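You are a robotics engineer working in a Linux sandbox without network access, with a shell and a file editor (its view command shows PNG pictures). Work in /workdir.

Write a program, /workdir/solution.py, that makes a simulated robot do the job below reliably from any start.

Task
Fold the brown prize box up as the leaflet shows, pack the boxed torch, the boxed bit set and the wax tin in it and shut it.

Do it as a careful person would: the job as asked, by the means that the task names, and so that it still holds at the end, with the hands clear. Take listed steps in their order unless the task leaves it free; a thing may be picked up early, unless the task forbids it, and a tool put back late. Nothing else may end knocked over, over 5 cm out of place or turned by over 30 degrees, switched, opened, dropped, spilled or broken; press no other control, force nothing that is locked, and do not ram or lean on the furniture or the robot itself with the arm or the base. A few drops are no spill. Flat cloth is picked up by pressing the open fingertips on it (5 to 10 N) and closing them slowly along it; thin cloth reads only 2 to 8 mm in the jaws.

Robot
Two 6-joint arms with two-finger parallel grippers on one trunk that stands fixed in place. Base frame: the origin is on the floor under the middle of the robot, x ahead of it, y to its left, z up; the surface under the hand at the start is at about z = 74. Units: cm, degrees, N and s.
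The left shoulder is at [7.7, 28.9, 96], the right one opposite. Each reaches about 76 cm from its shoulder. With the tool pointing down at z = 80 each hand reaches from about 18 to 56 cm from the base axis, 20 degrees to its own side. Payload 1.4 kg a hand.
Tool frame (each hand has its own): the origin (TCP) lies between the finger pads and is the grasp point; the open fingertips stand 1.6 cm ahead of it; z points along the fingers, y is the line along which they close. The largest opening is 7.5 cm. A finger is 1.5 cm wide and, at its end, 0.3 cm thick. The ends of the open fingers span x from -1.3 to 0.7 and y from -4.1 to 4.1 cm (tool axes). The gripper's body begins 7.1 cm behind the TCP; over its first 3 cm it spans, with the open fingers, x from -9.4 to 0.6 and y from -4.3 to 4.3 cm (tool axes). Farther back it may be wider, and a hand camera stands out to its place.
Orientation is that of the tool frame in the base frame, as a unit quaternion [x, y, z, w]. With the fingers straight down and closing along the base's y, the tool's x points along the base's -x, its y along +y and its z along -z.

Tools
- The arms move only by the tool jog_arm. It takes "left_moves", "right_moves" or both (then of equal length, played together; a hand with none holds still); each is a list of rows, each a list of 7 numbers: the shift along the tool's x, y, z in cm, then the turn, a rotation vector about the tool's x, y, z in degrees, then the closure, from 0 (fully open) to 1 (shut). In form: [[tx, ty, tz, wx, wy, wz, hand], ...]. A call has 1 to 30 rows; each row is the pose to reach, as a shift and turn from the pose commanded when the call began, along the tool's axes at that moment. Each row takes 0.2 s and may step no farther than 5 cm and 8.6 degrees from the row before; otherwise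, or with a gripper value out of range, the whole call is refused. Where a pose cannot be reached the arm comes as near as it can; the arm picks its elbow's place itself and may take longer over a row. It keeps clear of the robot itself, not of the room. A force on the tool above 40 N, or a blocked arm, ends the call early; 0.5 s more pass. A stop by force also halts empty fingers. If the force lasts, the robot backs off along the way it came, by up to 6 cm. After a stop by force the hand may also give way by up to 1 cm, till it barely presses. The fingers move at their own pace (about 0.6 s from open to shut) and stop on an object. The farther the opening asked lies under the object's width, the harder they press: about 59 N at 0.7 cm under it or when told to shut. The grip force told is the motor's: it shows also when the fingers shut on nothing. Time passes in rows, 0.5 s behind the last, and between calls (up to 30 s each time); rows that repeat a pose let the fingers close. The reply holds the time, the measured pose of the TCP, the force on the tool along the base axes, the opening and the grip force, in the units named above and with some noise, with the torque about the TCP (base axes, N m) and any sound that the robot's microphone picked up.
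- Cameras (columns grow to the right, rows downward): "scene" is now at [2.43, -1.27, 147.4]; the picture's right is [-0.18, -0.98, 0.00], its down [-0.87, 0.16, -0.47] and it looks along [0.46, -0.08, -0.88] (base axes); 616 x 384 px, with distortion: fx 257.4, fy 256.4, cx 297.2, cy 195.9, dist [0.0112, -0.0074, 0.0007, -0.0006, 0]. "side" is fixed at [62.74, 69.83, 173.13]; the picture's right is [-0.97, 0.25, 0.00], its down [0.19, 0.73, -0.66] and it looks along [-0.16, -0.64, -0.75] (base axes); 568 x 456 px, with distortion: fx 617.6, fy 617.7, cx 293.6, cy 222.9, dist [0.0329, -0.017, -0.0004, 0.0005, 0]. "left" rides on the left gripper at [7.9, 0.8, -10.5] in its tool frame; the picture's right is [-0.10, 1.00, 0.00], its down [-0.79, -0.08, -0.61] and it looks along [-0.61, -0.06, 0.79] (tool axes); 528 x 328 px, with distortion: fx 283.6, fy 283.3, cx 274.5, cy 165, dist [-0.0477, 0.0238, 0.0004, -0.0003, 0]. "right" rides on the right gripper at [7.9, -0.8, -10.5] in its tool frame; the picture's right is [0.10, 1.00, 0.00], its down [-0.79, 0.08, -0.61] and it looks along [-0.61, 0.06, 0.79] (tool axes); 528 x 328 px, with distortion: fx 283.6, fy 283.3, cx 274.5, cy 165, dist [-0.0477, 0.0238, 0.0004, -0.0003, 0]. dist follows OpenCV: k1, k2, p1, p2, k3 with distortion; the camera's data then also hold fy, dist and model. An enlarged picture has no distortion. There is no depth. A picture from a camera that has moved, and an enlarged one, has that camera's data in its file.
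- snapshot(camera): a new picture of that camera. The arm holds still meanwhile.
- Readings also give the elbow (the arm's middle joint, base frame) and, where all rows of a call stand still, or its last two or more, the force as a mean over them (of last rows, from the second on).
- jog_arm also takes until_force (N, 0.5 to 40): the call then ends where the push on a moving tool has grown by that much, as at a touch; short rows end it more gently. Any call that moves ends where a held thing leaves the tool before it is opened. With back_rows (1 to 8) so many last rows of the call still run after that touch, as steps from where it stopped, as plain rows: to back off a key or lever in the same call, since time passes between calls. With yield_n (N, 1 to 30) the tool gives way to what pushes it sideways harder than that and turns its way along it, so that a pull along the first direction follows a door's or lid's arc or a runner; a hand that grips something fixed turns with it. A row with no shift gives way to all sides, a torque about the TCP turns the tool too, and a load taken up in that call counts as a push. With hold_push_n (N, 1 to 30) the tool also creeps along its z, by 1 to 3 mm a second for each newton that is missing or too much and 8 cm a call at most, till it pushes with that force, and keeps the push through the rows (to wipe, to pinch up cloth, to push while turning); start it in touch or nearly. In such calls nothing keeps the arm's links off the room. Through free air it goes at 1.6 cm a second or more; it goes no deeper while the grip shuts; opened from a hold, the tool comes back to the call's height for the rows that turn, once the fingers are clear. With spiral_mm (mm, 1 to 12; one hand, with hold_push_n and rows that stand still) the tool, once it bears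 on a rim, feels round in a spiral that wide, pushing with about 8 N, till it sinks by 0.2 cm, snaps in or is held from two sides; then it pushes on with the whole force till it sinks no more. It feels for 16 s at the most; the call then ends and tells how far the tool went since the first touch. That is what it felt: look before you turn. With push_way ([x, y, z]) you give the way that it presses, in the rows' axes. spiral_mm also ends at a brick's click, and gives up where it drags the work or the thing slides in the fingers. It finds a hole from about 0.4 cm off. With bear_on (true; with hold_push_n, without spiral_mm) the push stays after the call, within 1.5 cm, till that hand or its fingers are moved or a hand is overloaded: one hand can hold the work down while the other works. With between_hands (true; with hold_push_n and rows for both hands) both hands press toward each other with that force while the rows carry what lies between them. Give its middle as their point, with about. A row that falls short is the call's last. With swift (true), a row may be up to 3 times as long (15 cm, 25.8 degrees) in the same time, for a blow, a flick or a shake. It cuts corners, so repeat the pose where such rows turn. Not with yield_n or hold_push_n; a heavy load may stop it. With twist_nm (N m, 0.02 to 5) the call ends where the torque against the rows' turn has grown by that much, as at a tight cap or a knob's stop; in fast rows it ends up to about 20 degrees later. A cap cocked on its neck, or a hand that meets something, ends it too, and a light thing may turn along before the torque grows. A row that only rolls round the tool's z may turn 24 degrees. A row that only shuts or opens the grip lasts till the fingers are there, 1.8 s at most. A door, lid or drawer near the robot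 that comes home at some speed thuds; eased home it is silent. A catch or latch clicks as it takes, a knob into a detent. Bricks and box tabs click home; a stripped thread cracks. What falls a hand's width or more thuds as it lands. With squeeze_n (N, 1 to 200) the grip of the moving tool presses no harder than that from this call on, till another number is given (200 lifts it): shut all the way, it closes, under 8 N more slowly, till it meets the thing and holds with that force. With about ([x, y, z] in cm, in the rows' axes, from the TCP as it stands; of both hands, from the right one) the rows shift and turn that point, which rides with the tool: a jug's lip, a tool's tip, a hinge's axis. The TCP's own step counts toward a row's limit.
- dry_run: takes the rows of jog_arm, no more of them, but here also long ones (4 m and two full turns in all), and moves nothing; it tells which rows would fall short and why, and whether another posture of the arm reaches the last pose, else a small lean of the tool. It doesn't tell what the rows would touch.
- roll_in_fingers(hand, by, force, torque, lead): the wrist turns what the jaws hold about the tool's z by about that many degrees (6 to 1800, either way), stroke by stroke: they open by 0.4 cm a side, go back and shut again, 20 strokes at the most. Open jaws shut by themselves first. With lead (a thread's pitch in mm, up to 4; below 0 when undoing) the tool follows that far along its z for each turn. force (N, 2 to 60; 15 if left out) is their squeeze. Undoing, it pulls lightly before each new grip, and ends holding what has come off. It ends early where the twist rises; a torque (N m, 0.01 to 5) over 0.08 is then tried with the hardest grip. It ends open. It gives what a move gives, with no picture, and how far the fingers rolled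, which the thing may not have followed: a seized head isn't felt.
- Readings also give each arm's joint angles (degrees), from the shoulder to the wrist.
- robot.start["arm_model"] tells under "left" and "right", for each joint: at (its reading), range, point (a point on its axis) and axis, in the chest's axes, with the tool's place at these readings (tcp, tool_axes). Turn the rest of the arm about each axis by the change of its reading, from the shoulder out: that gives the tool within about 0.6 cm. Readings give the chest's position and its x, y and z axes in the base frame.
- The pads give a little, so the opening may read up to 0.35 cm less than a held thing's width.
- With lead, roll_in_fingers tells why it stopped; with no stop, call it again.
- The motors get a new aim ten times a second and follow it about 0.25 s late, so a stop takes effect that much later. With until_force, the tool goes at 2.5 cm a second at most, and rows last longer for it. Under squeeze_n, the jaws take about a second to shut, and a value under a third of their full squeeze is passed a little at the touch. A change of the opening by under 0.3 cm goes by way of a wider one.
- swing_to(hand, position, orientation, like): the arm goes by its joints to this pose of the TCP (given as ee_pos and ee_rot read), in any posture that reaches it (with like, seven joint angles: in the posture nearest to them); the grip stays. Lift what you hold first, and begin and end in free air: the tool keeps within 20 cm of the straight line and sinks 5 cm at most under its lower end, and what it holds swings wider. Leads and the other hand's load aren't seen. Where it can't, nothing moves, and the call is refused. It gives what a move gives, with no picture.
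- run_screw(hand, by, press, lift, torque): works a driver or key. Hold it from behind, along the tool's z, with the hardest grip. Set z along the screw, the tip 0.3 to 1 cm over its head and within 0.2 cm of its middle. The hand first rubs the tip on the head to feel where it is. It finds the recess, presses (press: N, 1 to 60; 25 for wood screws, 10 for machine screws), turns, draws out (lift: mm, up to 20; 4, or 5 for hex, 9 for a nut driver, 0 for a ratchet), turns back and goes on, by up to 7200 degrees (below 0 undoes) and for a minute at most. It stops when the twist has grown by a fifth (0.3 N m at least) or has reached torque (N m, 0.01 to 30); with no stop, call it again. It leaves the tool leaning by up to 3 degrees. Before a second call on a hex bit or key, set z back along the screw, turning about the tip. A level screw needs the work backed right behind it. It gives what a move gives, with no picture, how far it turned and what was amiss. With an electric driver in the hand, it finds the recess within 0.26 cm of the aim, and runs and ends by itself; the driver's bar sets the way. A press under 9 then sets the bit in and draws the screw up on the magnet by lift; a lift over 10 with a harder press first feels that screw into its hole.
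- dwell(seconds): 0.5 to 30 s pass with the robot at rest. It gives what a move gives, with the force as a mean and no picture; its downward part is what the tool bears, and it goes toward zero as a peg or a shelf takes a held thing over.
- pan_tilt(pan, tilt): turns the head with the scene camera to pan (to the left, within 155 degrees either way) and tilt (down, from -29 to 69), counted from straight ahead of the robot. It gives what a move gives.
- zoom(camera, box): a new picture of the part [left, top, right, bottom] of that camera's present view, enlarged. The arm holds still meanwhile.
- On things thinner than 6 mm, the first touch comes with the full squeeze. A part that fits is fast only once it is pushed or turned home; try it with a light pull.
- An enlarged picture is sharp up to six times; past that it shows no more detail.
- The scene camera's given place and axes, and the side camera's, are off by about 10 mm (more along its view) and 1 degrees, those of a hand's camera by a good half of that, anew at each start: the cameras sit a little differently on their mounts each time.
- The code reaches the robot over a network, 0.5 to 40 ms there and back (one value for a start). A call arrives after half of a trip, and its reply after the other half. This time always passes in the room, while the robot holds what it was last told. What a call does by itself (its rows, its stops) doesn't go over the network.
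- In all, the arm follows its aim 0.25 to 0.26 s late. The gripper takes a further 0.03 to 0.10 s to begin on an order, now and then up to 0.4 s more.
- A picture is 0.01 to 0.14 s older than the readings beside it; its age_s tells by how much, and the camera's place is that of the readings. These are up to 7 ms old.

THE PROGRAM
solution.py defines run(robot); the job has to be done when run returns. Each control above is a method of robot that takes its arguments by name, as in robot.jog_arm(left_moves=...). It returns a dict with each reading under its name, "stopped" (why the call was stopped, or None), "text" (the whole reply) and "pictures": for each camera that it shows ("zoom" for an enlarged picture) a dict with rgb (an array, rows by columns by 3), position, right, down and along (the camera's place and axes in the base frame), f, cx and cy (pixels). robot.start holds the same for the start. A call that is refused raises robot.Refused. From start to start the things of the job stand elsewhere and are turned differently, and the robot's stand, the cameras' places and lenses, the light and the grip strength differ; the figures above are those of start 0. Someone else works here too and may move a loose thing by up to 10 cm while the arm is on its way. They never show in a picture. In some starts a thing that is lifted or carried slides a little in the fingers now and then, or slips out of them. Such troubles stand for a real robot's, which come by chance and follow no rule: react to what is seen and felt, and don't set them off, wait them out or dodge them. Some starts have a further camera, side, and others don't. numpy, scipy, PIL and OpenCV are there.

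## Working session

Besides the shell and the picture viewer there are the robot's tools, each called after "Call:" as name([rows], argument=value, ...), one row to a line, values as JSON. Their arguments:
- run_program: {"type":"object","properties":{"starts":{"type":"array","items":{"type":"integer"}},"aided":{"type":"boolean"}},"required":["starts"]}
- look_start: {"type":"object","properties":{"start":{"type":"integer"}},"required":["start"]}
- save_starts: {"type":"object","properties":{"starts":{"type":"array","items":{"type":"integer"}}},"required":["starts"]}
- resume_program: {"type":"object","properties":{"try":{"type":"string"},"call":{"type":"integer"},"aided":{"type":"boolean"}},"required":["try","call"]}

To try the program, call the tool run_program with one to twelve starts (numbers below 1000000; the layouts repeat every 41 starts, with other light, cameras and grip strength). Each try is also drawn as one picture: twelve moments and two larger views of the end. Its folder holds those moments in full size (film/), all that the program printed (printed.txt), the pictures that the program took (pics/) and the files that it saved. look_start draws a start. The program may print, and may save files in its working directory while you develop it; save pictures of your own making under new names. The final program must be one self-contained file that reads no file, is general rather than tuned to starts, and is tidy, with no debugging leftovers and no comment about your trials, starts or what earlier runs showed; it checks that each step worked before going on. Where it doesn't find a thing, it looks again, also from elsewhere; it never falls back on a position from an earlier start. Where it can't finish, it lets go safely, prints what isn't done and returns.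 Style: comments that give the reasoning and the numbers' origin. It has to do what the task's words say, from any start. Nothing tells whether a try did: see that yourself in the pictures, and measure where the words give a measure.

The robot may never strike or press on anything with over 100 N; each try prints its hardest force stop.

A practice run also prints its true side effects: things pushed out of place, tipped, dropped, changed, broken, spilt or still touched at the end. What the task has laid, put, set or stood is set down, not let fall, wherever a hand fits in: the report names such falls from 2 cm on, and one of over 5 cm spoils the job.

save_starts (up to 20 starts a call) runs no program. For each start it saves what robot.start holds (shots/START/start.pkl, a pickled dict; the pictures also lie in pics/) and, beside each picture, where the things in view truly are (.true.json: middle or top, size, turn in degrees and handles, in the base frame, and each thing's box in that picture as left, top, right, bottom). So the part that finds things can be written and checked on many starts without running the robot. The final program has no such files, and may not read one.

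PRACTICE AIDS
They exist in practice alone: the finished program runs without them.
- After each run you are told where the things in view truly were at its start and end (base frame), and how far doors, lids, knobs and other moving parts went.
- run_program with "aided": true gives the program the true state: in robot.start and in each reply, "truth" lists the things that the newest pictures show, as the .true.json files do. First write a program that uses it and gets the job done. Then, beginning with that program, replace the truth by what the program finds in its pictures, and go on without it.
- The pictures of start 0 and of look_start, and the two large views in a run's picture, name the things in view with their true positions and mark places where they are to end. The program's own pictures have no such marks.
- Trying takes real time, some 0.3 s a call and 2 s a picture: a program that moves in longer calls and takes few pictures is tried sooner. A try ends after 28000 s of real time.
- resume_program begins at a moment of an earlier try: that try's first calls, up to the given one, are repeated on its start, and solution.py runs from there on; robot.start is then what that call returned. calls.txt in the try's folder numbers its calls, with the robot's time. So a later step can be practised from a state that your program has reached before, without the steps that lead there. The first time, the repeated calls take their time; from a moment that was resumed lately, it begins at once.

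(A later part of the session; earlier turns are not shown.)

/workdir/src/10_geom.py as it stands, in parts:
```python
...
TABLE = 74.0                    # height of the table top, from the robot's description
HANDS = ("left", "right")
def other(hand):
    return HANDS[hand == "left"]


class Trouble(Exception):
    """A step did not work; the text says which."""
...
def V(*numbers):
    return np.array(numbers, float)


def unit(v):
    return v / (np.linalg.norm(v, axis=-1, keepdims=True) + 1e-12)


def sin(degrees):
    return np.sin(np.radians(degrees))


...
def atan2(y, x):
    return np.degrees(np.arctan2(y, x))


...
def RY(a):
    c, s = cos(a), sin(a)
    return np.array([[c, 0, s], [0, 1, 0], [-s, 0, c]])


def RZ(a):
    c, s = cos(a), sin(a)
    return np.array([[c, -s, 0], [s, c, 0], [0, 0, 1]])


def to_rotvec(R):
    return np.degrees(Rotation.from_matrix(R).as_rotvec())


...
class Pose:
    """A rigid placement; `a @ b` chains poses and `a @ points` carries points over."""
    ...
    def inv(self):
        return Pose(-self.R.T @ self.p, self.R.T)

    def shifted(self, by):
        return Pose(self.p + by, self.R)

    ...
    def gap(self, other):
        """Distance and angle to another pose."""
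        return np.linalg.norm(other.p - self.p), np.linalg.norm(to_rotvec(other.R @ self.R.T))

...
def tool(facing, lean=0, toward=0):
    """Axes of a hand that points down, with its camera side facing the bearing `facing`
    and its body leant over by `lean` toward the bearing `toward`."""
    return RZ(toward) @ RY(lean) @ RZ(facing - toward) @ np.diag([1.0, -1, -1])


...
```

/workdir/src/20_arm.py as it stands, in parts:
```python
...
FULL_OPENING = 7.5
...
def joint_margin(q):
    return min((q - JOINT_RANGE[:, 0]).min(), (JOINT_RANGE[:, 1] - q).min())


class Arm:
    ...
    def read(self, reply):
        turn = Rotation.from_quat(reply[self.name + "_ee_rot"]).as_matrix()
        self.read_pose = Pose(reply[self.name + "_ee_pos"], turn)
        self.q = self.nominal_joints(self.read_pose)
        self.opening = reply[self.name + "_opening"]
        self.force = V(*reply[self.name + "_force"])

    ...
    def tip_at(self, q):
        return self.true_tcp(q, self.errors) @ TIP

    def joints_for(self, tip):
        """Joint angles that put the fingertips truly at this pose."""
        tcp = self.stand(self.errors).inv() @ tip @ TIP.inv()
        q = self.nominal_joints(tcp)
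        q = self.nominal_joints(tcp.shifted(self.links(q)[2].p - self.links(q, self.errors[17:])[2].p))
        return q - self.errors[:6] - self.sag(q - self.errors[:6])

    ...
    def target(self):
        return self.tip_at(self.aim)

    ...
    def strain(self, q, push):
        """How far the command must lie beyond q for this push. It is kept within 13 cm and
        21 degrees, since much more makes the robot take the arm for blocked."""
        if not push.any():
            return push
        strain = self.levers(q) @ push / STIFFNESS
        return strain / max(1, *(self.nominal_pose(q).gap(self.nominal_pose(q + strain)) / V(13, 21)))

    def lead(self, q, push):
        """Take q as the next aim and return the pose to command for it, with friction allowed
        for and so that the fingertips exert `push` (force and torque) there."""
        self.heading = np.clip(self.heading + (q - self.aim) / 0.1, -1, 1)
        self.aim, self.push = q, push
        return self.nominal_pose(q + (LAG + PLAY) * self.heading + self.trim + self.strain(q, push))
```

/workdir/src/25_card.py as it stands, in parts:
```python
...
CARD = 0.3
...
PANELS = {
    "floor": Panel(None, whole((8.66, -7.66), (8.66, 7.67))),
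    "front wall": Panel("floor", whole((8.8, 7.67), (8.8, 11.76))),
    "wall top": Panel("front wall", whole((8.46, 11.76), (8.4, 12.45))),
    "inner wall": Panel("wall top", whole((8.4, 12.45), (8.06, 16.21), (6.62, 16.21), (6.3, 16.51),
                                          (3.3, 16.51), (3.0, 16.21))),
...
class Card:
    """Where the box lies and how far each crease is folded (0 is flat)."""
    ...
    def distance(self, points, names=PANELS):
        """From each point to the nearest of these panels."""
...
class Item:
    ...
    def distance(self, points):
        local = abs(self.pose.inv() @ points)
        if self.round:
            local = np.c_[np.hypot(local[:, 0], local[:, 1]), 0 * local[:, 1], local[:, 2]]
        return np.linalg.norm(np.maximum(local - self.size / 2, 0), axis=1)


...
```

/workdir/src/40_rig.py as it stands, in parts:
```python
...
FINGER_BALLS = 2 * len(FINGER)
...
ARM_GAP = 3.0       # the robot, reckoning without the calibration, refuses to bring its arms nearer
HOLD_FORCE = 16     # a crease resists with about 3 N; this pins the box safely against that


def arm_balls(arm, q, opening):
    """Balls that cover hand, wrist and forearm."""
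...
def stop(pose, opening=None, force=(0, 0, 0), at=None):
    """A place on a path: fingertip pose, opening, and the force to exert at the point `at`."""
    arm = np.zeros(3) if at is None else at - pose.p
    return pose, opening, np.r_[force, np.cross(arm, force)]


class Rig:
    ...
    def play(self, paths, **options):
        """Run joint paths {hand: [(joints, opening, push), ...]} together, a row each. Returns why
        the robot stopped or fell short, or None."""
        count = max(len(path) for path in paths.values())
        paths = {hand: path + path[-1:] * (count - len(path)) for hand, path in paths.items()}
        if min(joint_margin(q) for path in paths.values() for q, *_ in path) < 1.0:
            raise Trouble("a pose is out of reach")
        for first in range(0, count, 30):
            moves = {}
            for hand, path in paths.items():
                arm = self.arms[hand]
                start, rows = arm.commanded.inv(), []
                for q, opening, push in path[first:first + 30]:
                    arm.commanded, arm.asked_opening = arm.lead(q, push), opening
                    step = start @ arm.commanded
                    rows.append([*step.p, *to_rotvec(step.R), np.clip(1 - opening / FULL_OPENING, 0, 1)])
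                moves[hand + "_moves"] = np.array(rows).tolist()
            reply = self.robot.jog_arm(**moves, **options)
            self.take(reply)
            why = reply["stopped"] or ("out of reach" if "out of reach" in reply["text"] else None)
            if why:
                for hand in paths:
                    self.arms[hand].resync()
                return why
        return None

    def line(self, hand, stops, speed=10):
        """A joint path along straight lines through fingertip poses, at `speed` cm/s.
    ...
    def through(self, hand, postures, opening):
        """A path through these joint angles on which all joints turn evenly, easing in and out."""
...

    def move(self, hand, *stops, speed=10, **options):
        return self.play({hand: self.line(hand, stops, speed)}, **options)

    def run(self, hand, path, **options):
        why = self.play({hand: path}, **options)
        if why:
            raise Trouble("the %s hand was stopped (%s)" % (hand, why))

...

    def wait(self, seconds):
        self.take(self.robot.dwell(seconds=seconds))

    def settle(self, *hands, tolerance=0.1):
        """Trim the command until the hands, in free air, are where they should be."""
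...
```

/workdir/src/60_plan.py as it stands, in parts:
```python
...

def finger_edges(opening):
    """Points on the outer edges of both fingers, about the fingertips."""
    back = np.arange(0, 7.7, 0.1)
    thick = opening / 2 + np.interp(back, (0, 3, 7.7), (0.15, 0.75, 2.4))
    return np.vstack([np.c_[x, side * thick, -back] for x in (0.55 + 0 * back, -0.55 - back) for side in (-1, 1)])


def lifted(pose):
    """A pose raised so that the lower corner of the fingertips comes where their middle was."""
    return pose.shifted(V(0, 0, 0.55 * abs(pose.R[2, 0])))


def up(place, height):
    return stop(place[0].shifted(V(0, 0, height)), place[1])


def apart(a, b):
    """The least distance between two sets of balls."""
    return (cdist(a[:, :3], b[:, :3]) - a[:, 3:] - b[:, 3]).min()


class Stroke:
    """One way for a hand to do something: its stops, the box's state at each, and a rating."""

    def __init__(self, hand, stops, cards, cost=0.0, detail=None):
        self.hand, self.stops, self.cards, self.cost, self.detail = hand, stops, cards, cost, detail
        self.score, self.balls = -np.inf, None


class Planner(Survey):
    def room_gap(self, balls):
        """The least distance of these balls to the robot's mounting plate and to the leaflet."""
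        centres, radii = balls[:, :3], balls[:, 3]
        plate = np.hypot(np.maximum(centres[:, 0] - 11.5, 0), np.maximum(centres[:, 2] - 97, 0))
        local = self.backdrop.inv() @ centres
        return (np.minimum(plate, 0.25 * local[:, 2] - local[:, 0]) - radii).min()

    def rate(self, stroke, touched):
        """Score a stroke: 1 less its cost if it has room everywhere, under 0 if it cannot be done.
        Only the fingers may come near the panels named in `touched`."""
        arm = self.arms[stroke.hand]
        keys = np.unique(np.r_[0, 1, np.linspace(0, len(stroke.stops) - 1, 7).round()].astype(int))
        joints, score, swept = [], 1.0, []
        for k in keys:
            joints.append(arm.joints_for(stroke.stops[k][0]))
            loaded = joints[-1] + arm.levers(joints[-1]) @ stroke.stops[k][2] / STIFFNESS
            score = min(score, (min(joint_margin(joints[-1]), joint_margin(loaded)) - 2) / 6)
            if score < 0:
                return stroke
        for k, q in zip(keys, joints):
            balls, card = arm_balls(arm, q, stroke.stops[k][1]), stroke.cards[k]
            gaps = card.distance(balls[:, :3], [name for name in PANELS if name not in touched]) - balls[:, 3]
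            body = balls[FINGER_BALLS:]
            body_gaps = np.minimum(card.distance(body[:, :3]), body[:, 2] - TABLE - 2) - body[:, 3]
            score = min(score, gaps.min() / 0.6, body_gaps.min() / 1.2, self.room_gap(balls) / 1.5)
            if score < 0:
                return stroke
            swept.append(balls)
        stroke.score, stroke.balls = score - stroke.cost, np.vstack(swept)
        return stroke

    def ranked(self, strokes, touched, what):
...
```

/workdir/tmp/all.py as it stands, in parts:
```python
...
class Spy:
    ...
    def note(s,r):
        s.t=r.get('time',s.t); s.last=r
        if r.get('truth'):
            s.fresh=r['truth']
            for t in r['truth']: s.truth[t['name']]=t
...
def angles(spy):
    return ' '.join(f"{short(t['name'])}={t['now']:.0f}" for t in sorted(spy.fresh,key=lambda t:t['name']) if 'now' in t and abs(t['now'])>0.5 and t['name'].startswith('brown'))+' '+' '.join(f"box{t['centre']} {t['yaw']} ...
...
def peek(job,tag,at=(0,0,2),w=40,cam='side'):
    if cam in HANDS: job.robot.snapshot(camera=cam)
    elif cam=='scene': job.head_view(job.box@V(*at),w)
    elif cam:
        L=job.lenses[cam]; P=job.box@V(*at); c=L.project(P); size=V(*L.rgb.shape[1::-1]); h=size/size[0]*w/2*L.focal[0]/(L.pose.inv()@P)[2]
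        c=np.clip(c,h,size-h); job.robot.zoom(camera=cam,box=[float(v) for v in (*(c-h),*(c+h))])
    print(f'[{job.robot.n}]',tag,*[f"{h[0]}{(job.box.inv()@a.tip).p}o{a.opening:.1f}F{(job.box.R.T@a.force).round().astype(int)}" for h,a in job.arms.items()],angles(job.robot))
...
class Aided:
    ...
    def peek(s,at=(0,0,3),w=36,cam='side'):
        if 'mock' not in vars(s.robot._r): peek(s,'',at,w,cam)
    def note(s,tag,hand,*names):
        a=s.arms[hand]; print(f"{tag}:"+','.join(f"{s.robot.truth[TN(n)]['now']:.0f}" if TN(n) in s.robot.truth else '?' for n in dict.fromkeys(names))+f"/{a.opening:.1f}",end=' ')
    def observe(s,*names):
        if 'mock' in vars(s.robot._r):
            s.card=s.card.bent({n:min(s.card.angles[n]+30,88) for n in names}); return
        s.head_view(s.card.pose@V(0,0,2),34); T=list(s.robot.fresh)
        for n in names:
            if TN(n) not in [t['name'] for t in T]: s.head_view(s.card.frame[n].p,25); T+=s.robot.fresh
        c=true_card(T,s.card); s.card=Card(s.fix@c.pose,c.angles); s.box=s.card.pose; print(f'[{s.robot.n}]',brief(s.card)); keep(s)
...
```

```bash
cd /workdir; python - <<'EOF'
s=open('src/40_rig.py').read()
a=s.index("        for first in range(0, count, 30):"); b=s.index("            reply = self.robot.jog_arm")
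s=s[:a]+'''        rows = [{hand: (self.arms[hand].commanded, None) for hand in paths}]
        for k in range(count):
            last = rows[-1]
            row = {hand: (self.arms[hand].lead(*path[k][::2]), path[k][1]) for hand, path in paths.items()}
            parts = int(np.max([last[hand][0].gap(row[hand][0]) / ROW_LIMIT for hand in paths])) + 1
            rows += [{hand: (last[hand][0].toward(pose, share), opening) for hand, (pose, opening) in row.items()}
                     for share in np.arange(1, parts + 1) / parts]
        for first in range(1, len(rows), 30):
            moves = {}
            for hand in paths:
                arm = self.arms[hand]
                start, steps = arm.commanded.inv(), []
                for row in rows[first:first + 30]:
                    arm.commanded, arm.asked_opening = row[hand]
                    step = start @ arm.commanded
                    steps.append([*step.p, *to_rotvec(step.R), np.clip(1 - arm.asked_opening / FULL_OPENING, 0, 1)])
                moves[hand + "_moves"] = np.array(steps).tolist()
'''+s[b:]
s=s.replace("HOLD_FORCE = 16     # a crease resists with about 3 N; this pins the box safely against that\n","ROW_LIMIT = V(4.9, 8.5)\n")
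open('src/40_rig.py','w').write(s)

s=open('src/60_plan.py').read()
a=s.index("class Stroke")
s=s[:a]+'''class Stroke:
    """One way for a hand to do something: its stops, the box's state at each, and a rating.
    The other hand is at work beside it for the first `shared` stops."""

    def __init__(self, hand, stops, cards, cost=0.0, detail=None, shared=None):
        self.hand, self.stops, self.cards, self.cost, self.detail = hand, stops, cards, cost, detail
        self.shared = shared or len(stops)
        self.score, self.balls = -np.inf, None


class Planner(Survey):
    def room_gap(self, balls):
        """The least distance of these balls to the robot's mounting plate and to the leaflet,
        which leans back by about 25 degrees."""
        centres, radii = balls[:, :3], balls[:, 3]
        plate = np.hypot(np.maximum(centres[:, 0] - 11.5, 0), np.maximum(centres[:, 2] - 97, 0))
        local = self.backdrop.inv() @ centres
        return (np.minimum(plate, 0.4 * local[:, 2] - local[:, 0]) - radii).min()

    def gaps(self, balls, card, touched=()):
        """From each ball to the nearest panel or item, other than those named."""
        gaps = card.distance(balls[:, :3], [name for name in PANELS if name not in touched])
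        for item in self.items:
            if item.pose and item.name not in touched:
                gaps = np.minimum(gaps, item.distance(balls[:, :3]))
        return gaps - balls[:, 3]

    def rate(self, stroke, touched):
        """Score a stroke that can be done: 1 less its cost if it has room everywhere.
        Only the fingers may come near the things named in `touched`."""
        arm = self.arms[stroke.hand]
        keys = np.unique(np.r_[1, stroke.shared - 1, np.linspace(0, len(stroke.stops) - 1, 7).round()].astype(int))
        joints, score, swept = [], 1.0, []
        for k in keys:
            pose, _, push = stroke.stops[k]
            q = arm.joints_for(pose)
            score = min(score, (min(joint_margin(q), joint_margin(q + arm.strain(q, push))) - 2) / 6)
            if score < 0:
                return stroke
            joints.append(q)
        for k, q in zip(keys, joints):
            balls, card = arm_balls(arm, q, stroke.stops[k][1]), stroke.cards[k]
            body = balls[FINGER_BALLS:]
            score = min(score, self.gaps(balls, card, touched).min() / 0.6, self.gaps(body, card).min() / 1.2,
                        (body[:, 2] - body[:, 3] - TABLE - 2).min() / 1.2, self.room_gap(balls) / 1.5)
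            if score < 0:
                return stroke
            swept += [balls] * int(k < stroke.shared)
        stroke.score, stroke.balls = score - stroke.cost, np.vstack(swept)
        return stroke

    def ranked(self, strokes, touched, what, enough=40):
        """The strokes that can be done, best first. The search ends once enough have full room."""
        good = []
        for stroke in sorted(strokes, key=lambda stroke: stroke.cost):
            if self.rate(stroke, touched).balls is not None:
                good.append(stroke)
                enough -= stroke.score + stroke.cost > 0.999
                if not enough:
                    break
        if not good:
            raise Trouble("no hand can reach the " + what)
        return sorted(good, key=lambda stroke: -stroke.score)

    def attitudes(self, hand, place):
        """Hand axes worth trying at a place, each with a small cost for leaning."""
        arm = self.arms[hand]
        bearing = atan2(*(arm.foot - place)[1::-1])
        leans = [(0, 0), (50, 0)] + list(product((18, 36), (-80, -40, 0, 40, 80)))
        for (lean, toward), facing in product(leans, range(-100, 101, 25)):
            R = RZ(bearing) @ tool(facing, lean, toward)
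            if joint_margin(arm.joints_for(Pose(place, R))) > 4:
                yield R, lean / 300

    def holds(self, hand, cards, spots, force=HOLD_FORCE):
        """Ways to press shut fingers on one of these spots while the box goes through these states."""
        strokes = []
        for spot in spots:
            places = [card.pose @ spot - V(0, 0, SINK) for card in cards]
            drag = TABLE_FRICTION * unit(places[-1] - places[0])
            for R, cost in self.attitudes(hand, places[0] + V(0, 0, 6)):
                stops = [stop(lifted(Pose(place, R)), 0, force * (drag * (k > 0) - V(0, 0, 1)))
                         for k, place in enumerate(places)]
                strokes.append(Stroke(hand, [up(stops[0], 6), *stops, up(stops[-1], 6)],
                                      [cards[0], *cards, cards[-1]], cost))
        touched = [name for name in PANELS if cards[0].distance(cards[0].pose @ spots, [name]).min() < 0.2]
        touched += [item.name for item in self.items if item.distance(cards[0].pose @ spots).min() < 0.2]
        return self.ranked(strokes, touched, "box")

    @staticmethod
    def best_pair(strokes, holds):
        best = -np.inf, None, None
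        for stroke, hold in product(strokes, holds):
            if stroke.hand != hold.hand and min(stroke.score, hold.score) > best[0]:
                room = (apart(stroke.balls, hold.balls) - ARM_GAP) / 3
                if room > max(0, best[0]):
                    best = min(stroke.score, hold.score, room), stroke, hold
        return best

    def begin_pinned(self, strokes, spots=FLOOR_SPOTS):
        """Choose among ranked strokes, pin the box with the other hand and go to the stroke's start."""
        cards = [strokes[0].cards[k] for k in np.linspace(0, strokes[0].shared - 1, 5).astype(int)]
        best = -np.inf, None, None
        for hand in dict.fromkeys(stroke.hand for stroke in strokes):
            if best[0] < 0.6:
                with suppress(Trouble):
                    best = max(best, self.best_pair(strokes, self.holds(other(hand), cards, spots)), key=lambda b: b[0])
        _, stroke, hold = best
        if stroke is None:
            raise Trouble("the hands have no room to work together")
        self.noted(best)
        self.travel({hold.hand: hold.stops[0], stroke.hand: stroke.stops[0]})
        self.pin(hold)
        return stroke, hold

    def pin(self, *holds):
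        self.run({hold.hand: self.line(hold.hand, [up(hold.stops[1], 1.2), up(hold.stops[1], 0), up(hold.stops[1], 0),
                                                   hold.stops[1]], 8) for hold in holds})

    def unpin(self, *holds):
        self.run({hold.hand: self.line(hold.hand, [up(hold.stops[-2], 0), hold.stops[-1]]) for hold in holds})

    def route(self, hand, place, mate_joints):
        """A path through free air to a stop, round whatever is in the way."""
        arm = self.arms[hand]
        opening = max(place[1], arm.asked_opening)
        mate = arm_balls(self.arms[other(hand)], mate_joints, FULL_OPENING)

        def room(q):
            balls = arm_balls(arm, q, opening)
            return min(self.gaps(balls, self.card).min(), (balls[:, 2] - balls[:, 3]).min() - TABLE - 4,
                       self.room_gap(balls), apart(balls, mate) - ARM_GAP + 1, joint_margin(q))

        start, end = arm.aim, arm.joints_for(place[0])
        needed = min(2.0, room(start) - 0.1, room(end) - 0.1)
        chance, vias = np.random.default_rng(0), []
        for attempt in range(300):
            path = self.through(hand, vias + [end], place[1])
            if all(room(q) > needed for q, *_ in path):
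                return path
            shares = sorted(chance.uniform(0, 1, 1 + attempt % 2))
            pull = chance.uniform(0.1, min(1, 0.3 + attempt / 20), 6)
            vias = [(1 - pull) * (start + share * (end - start)) + pull * arm.parked for share in shares]
        raise Trouble("there is no free way for the %s hand" % hand)

    def travel(self, places):
        """Bring hands to their stops, together if they keep clear of each other that way."""
        joints, paths = {hand: arm.q for hand, arm in self.arms.items()}, {}
        for hand, place in places.items():
            paths[hand] = self.route(hand, place, joints[other(hand)])
            joints[hand] = paths[hand][-1][0]
        if len(paths) == 2 and all(
                apart(*(arm_balls(self.arms[hand], *path[:k + 1][-1][:2]) for hand, path in paths.items())) > ARM_GAP + 1
                for k in range(max(map(len, paths.values())))):
            return self.run(paths)
        for hand, path in paths.items():
            self.run({hand: path})

    def rest(self, *hands):
        self.travel({hand: stop(arm.tip_at(arm.parked), arm.asked_opening) for hand, arm in self.arms.items()
                     if hand in hands and abs(arm.aim - arm.parked).max() > 3})
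'''
s=s.replace("def finger_edges","""HOLD_FORCE = 16         # a crease resists with 3 to 5 N; this pins the box against that
TABLE_FRICTION = 0.4
SINK = 0.35             # a pressing hand aims this much too low, so that it has landed before it pushes
FLOOR_SPOTS = np.array([(x, y, CARD) for x in (-4.5, 0, 4.5) for y in (-4, 3)])


def finger_edges""")
open('src/60_plan.py','w').write(s)
s=open('src/40_rig.py').read()
a=s.index("    def move(self"); b=s.index("    def wait")
s=s[:a]+'''    def run(self, paths, **options):
        why = self.play(paths, **options)
        if why:
            raise Trouble("a move was stopped (%s)" % why)

    def go(self, hand, *stops, speed=10, **options):
        self.run({hand: self.line(hand, stops, speed)}, **options)

'''+s[b:]
open('src/40_rig.py','w').write(s)
s=open('src/10_geom.py').read()
open('src/10_geom.py','w').write("from contextlib import suppress\n"+s)
EOF
cat > src/70_fold.py <<'EOF'


# ------------------------------------------------------------------ folding
# A crease springs back to 0.59 of the angle that it was held at, so flaps that must stand by
# themselves are folded well past upright.

SET_TIME = 5                    # a fold goes on setting for about this many seconds

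# Rolling a chain of panels over with a fingertip. Each step gives the angle of the first crease,
# that of the further ones together, the hand's rock, its opening, and the force (inward, upward)
# that a crease's 14 N cm asks for there. At first the finger also pushes along the card, so
# that friction carries the edge up. The jaws open to keep the front wall upright from outside
# while the inner wall goes down.
FRONT_ROLL = [(0, 0, -40, 0, 3.3, 1), (15, 0, -40, 0, 3, 0.5), (30, 0, -40, 0, 2.3, 0.2), (50, 0, -36, 0, 2, 0.7),
              (70, 0, -30, 0, 2, 0.3), (92, 0, -25, 0, 3, -0.5), (92, 48, -22, 2, 4.3, -2.6),
              (92, 70, -18, 4, 3, -4.5), (91, 90, -12, 4, 1.5, -5.6), (90, 120, -6, 2.8, 1, -5.5),
              (90, 150, 0, 2, 0.5, -3.2), (90, 175, 0, 1.1, 0, -1)]
BACK_ROLL = [(0, 0, -40, 0, 2.5, 0.5), (30, 0, -40, 0, 2, 0), (45, 0, -40, 0, 1.5, 0), (60, 6, -36, 0, 1, 0),
             (75, 10, -30, 0, 1, 0), (90, 14, -25, 0, 1, 0), (92, 24, -22, 0, 1.2, -0.5)]
LID_ROLL = [(92, 40, -18, 0, 1, -1), (92, 55, -14, 0, 1, -1), (91, 70, -10, 0, 1, -1), (90, 80, -10, 0, 1, -1),
            (90, 90, -10, 0, 1, -2)]


class Astride:
    """A hand whose jaws close across a crease. Its inner finger is the one toward the parent
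    panel, and `rock` leans the hand that way, which raises the outer finger."""

    def __init__(self, crease, along, facing, tilt):
        self.frame, self.axes = crease @ Pose((0, along, 0)), tool(facing, tilt, 90)
        self.inside = 0         # how far from the crease the inner finger stands

    def pose(self, inner, rock, width):
        return lifted(self.frame @ Pose(inner, RY(rock)) @ Pose((-width / 2, 0, 0), self.axes))

    def standing(self, rock, width, load=1.0, asked=None, share=0.0):
        """The stop with the inner finger on the parent panel; `share` of the load is on the outer one."""
        pose = self.pose((self.inside, 0, CARD / 2 - SINK), rock, width)
        return stop(pose, width if asked is None else asked, V(0, 0, -load * pinch_force(rock)),
                    self.frame @ V(self.inside - share * width, 0, 0))

    def sweep(self, first, last):
        """Stops that take the outer fingertip round the crease, so that it need not slide on the flap."""
        radius, stops = min(2.0, self.inside * sin(33)), []
        for angle in np.linspace(first, last, int((last - first) / 25) + 2):
            x, _, z = V(self.inside, 0, CARD / 2) - RY(angle) @ V(-radius, 0, -CARD / 2)
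            stops.append(self.standing(atan2(-z, x), np.hypot(x, z)))
        return stops


def pinch_force(rock):
    """What keeps the standing finger from slipping; a leaning hand has less need and less strength."""
    return np.interp(rock, (12, 30), (24, 19))


def ways_astride(crease, places, tilts):
    for hand, along, facing, tilt in product(HANDS, places, (-90, 90), tilts):
        yield hand, Astride(crease, along, facing, tilt), abs(tilt) / 50 + abs(along - places[0]) / 60


def free_edge(card, first, last):
    """The outer corner of the last panel's free edge, seen from the first panel's crease,
    and that panel's slope."""
    frame = card.crease[first].inv() @ card.frame[last]
    return frame @ V(-PANELS[last].length, 0, -CARD / 2), (atan2(frame.R[0, 2], frame.R[0, 0]) + 45) % 360 - 45


def touching(card, name, spot, R, force=0.0, gap=0.0):
    """The stop at which shut fingers with these axes, their tips at `spot` of a panel, just
    meet its outer face or its edge."""
    frame, panel = card.frame[name], PANELS[name]
    tip = Pose(frame @ spot, R)
    local = (frame.inv() @ tip) @ finger_edges(0)
    over = ((local[:, :2] > panel.low[:2]) & (local[:, :2] < panel.high[:2])).all(1)
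    return stop(tip.shifted(-frame.R[:, 2] * (local[over, 2].max() + CARD / 2 + gap)), 0, force * frame.R[:, 2])


class Folder(Planner):
    def stand_astride(self, first, last, inside, rock):
        """Choose a hand for a pinch and bring it over the crease."""
        strokes = []
        for hand, way, cost in ways_astride(self.card.crease[first], PANELS[first].places, (0, -10, 10, -20, 20)):
            way.inside = inside
            stops = [up(way.standing(-3, 7.5), 6), way.standing(-3, 7.5), way.standing(rock, 5.5), way.standing(rock, 3),
                     up(way.standing(10, 7.5), 6)]
            strokes.append(Stroke(hand, stops, [self.card] * 5, cost, way))
        stroke = self.ranked(strokes, [first, last, PANELS[first].parent, "floor"], last, 1)[0]
        self.noted((stroke.score, stroke))
        self.travel({stroke.hand: stroke.stops[0]})
        return stroke.hand, stroke.detail

    def step_off(self, hand, way, rock):
        self.arms[hand].asked_opening = self.arms[hand].opening
        self.go(hand, way.standing(rock, 7.5, 0.4), way.standing(10, 7.5, 0), up(way.standing(10, 7.5), 6),
                speed=6, squeeze_n=200)

    def lift_stroke(self, first, last, most=None):
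        """Raise a low flap: the inner finger pins the card, the outer one is squeezed against
        the flap's cut edge, and rocking the hand carries that up by friction. Once the flap is
        steep enough to slide up the finger, it is folded on to `most`."""
        edge, angle = free_edge(self.card, first, last)
        rock = np.interp(angle, (0, 18), (24, 27))
        hand, way = self.stand_astride(first, last, min(7.05 + edge[0], 4), rock + 3)
        arm, at = self.arms[hand], way.standing
        width, narrow = way.inside - edge[0], way.inside + 0.2
        # Under 10 N the edge drops off the finger; over 16 N the standing finger slips.
        squeeze = 14 if angle < 8 else 12.5
        self.go(hand, up(at(-3.3, 7.5), 1.0))
        self.settle(hand, tolerance=0.2)
        self.go(hand, at(-3.3, 7.5, 0), at(-3.3, 7.5, 0.12, share=0.5), at(-3.3, width, 0.12, share=0.5),
                at(-3.3, width, share=0.4), speed=2)
        arm.asked_opening = narrow
        self.go(hand, *[at(-3.3, width - 0.3, 1, narrow, 0.4)] * 2, squeeze_n=squeeze)
        self.note('sq', hand, first, last)
        self.go(hand, at(-1, arm.opening, 1, narrow), speed=1)
        for now in np.linspace(0, rock, 5)[1:]:
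            # As the hand leans, its press helps to shut the jaws, so the motor must do less.
            self.go(hand, at(now, max(arm.opening - 0.2, narrow), 1, narrow), speed=1.5,
                    squeeze_n=squeeze - pinch_force(now) / 2 * sin(now - rock / 8))
            self.note(round(now), hand, first, last)
            if arm.opening < narrow + 0.6:
                break
        if most and angle > 15 and arm.opening < narrow + 1.7:
            arm.asked_opening = arm.opening
            way.inside -= 0.6           # the squeeze has drawn the standing finger toward the crease
            self.go(hand, *way.sweep(100, most), speed=2, squeeze_n=16)
            self.wait(SET_TIME)
        elif arm.opening > narrow + 0.6:
            self.wait(SET_TIME - 1)
        self.note('held', hand, first, last)
        self.step_off(hand, way, 16)

    def bend_stroke(self, name, most):
        """Fold a flap that already stands half way up on to `most`."""
        edge, angle = free_edge(self.card, name, name)
        hand, way = self.stand_astride(name, name, min(6.8 + edge[0], 4.2), 29)
        self.go(hand, up(way.standing(3, 7.5), 1.0), way.standing(3, 7.5, 0), way.standing(3, 7.5, 0),
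                way.standing(6, 7.5), speed=8)
        self.go(hand, *way.sweep(min(angle, 60), most), speed=2.5)
        self.wait(SET_TIME)
        self.note('held', hand, name)
        self.step_off(hand, way, 12)

    def raise_flap(self, name, most, enough):
        for _ in range(8):
            if self.card.angles[name] > enough:
                return
            if self.card.angles[name] < 42:
                self.lift_stroke(name, name, most)
            else:
                self.bend_stroke(name, most)
                most, enough = min(most + 8, 178), enough - 3
            self.observe(name)
        raise Trouble("the %s does not stay up" % name)

    def ear_strokes(self, name, most):
        cards = [self.card.bent({name: angle}) for angle in np.linspace(self.card.angles[name], most, 9)]
        spot = V(-3.2, -0.3 * np.sign(self.card.frame[name].R[2, 1]), 0)
        strokes = []
        for hand in HANDS:
            for R, cost in self.attitudes(hand, cards[0].frame[name] @ spot):
                beside = touching(cards[0], name, spot, R, gap=0.9)
                sweep = [touching(card, name, spot, R, force=1) for card in cards[1:]]
                stops = [up(beside, 5), beside, *sweep, up(sweep[-1], 5)]
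                # The farther the tips must stand off, the more the finger bears on the ear's top edge.
                standoff = max(np.linalg.norm(place[0].p - card.frame[name] @ spot) for place, card in zip(stops[1:], cards))
                if min(place[0].p[2] for place in stops) > TABLE + 0.9:
                    strokes.append(Stroke(hand, stops, [cards[0], *cards, cards[-1]], cost + standoff / 10))
        return self.ranked(strokes, [name], name)

    def ear_stroke(self, name, most):
        stroke, hold = self.begin_pinned(self.ear_strokes(name, most))
        self.go(stroke.hand, *stroke.stops[1:-1], speed=7)
        self.wait(SET_TIME - 1)
        self.note('held', stroke.hand, name)
        self.peek()
        self.go(stroke.hand, stroke.stops[-1])
        self.unpin(hold)

    def roll_strokes(self, chain, steps, overlaps, shared=None):
        """Ways to take a chain of panels through these steps. The fingertip reaches `overlaps` cm
        past the free edge, which rests on the finger's back until the card is steeper than that."""
        first, *further = chain
        begun, bent = self.card.angles[first], sum(self.card.angles[name] for name in further)
        skipped = sum(step[0] < begun + 5 for step in steps[1:])
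        steps, overlaps = steps[:1] + steps[1 + skipped:], overlaps[:1] + overlaps[1 + skipped:]
        cards, tips = [], []
        for (angle, bend, rock, *_), overlap in zip(steps, overlaps):
            cards.append(self.card.bent({first: max(angle, begun), **dict.fromkeys(further, max(bend, bent) / len(further))}))
            edge, slope = free_edge(cards[-1], first, chain[-1])
            slope = max(slope, 101 + rock)          # the finger tapers by 11 degrees
            tips.append(edge + RY(slope) @ V(overlap, 0, 0) - V(0.2 * max(sin(slope), 0), 0, 0))
        strokes = []
        for hand, way, cost in ways_astride(self.card.crease[first], (0, -3, 3), range(-40, 41, 10)):
            stops = [stop(way.pose(tip, rock, width), width, way.frame.R @ V(inward, 0, upward))
                     for tip, (_, _, rock, width, inward, upward) in zip(tips, steps)]
            beside = stop(way.pose(tips[0] - V(1.2 + overlaps[0] / 2, 0, 0), steps[0][2], 0), 0)
            strokes.append(Stroke(hand, [up(beside, 5), beside, *stops, up(stops[-1], 5)],
                                  [self.card] * 2 + cards + cards[-1:], cost / 2, way, shared and shared - skipped + 2))
        return self.ranked(strokes, [*chain, "lid flap"], first)

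    def front_stroke(self):
        chain = "front wall", "wall top", "inner wall"
        edge, _ = free_edge(self.card, chain[0], chain[-1])
        overlap = np.clip((edge[2] - 0.45) / sin(61), 0.8, 1.6)      # the tip must stay off the table
        stroke, hold = self.begin_pinned(self.roll_strokes(chain, FRONT_ROLL, [overlap] * len(FRONT_ROLL)))
        hand, last = stroke.hand, stroke.stops[-2][0]
        self.go(hand, stroke.stops[1])
        self.settle(hand)
        for k in range(2, len(stroke.stops) - 1, 2):
            self.go(hand, *stroke.stops[k:k + 2], speed=3)
            self.peek()
        self.go(hand, stop(last, 0), stop(last, 0))
        self.peek()
        self.go(hand, stop(last, 2.5), stop(last, 2.5), up(stop(last, 2.5), 5))
        self.unpin(hold)

    def lid_lift(self):
        """Lift the lid by its flap, so that it springs back to lie clear of the table."""
        begun = V(self.card.angles["back wall"], self.card.angles["lid"])
        cards = [self.card.bent({"back wall": a, "lid": b, "lid flap": 90}) for a, b in np.linspace(begun, (38, 12), 4)]
        strokes = []
        for hand, along, facing, tilt in product(HANDS, (0, -3, 3), (-90, 90), range(-30, 31, 15)):
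            grip = Pose((-1.2, along, 0), RY(-90) @ tool(facing, tilt, 90))
            stops = [stop(card.frame["lid flap"] @ grip, 3.5) for card in cards]
            away = stop(stops[-1][0] @ Pose((0, 0, -5)), 3.5)
            strokes.append(Stroke(hand, [up(stops[0], 5), *stops, away], [cards[0], *cards, cards[-1]],
                                  abs(tilt) / 100 + abs(along) / 60))
        stroke, hold = self.begin_pinned(self.ranked(strokes, ["lid", "lid flap"], "lid flap"))
        hand, poses = stroke.hand, [place[0] for place in stroke.stops[1:-1]]
        self.go(hand, stroke.stops[1], stroke.stops[1], *[stop(poses[0], 0)] * 3, *poses[1:], speed=7)
        self.wait(SET_TIME - 1)
        self.peek()
        self.go(hand, poses[2], stop(poses[2], 3.5), poses[2] @ Pose((0, 0, -6)))
        self.unpin(hold)

    def back_stroke(self):
        stroke, hold = self.begin_pinned(self.roll_strokes(("back wall", "lid"), BACK_ROLL, [2.5] * len(BACK_ROLL)))
        self.go(stroke.hand, *stroke.stops[1:-1], speed=8)
        self.wait(SET_TIME - 1)
        self.peek()
        self.go(stroke.hand, *stroke.stops[-3:-7:-1])          # ease the lid back to where it stands by itself
        self.card = stroke.cards[-5]
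        self.go(stroke.hand, self.arms[stroke.hand].target.shifted(self.card.pose.R @ V(0, -5, 0)))
        self.unpin(hold)

    def shut_stroke(self, spots):
        # The fingertip creeps toward the lid's front as it goes down, which draws the back wall upright.
        overlaps = [3.0] * len(BACK_ROLL) + [*np.linspace(3.0, 1.5, len(LID_ROLL))]
        strokes = self.roll_strokes(("back wall", "lid"), BACK_ROLL + LID_ROLL, overlaps, len(BACK_ROLL))
        stroke, hold = self.begin_pinned(strokes, spots)
        hand, last = stroke.hand, stroke.stops[-2][0]
        self.go(hand, *stroke.stops[1:stroke.shared], speed=8)
        self.card = stroke.cards[stroke.shared - 1]
        self.unpin(hold)
        self.rest(hold.hand)
        for place in stroke.stops[stroke.shared:-1]:
            self.go(hand, place, speed=5)
            self.peek()
        self.go(hand, stop(last, 0, V(0, 0, -12)))
        self.wait(SET_TIME)
        self.peek()
        self.go(hand, last, stroke.stops[-1])

    def drag(self, goal):
        """Slide the box to a new pose under a fingertip of each hand."""
        cards = [Card(self.card.pose.toward(goal, share), self.card.angles) for share in (0, 0.1, 0.5, 1)]
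        _, left, right = self.best_pair(self.holds("left", cards, FLOOR_SPOTS[1::2], 7),
                                        self.holds("right", cards, V((0, -19, CARD), (4, -15, CARD)), 7))
        if left is None:
            raise Trouble("the hands have no room to move the box")
        self.travel({hold.hand: hold.stops[0] for hold in (left, right)})
        self.pin(left, right)
        self.run({hold.hand: [row for k in (2, 3, 4) for row in self.line(hold.hand, hold.stops[k:k + 1])] for hold in (left, right)})
        self.card = cards[-1]
        self.unpin(left, right)
EOF
```

```text
(no output)
```

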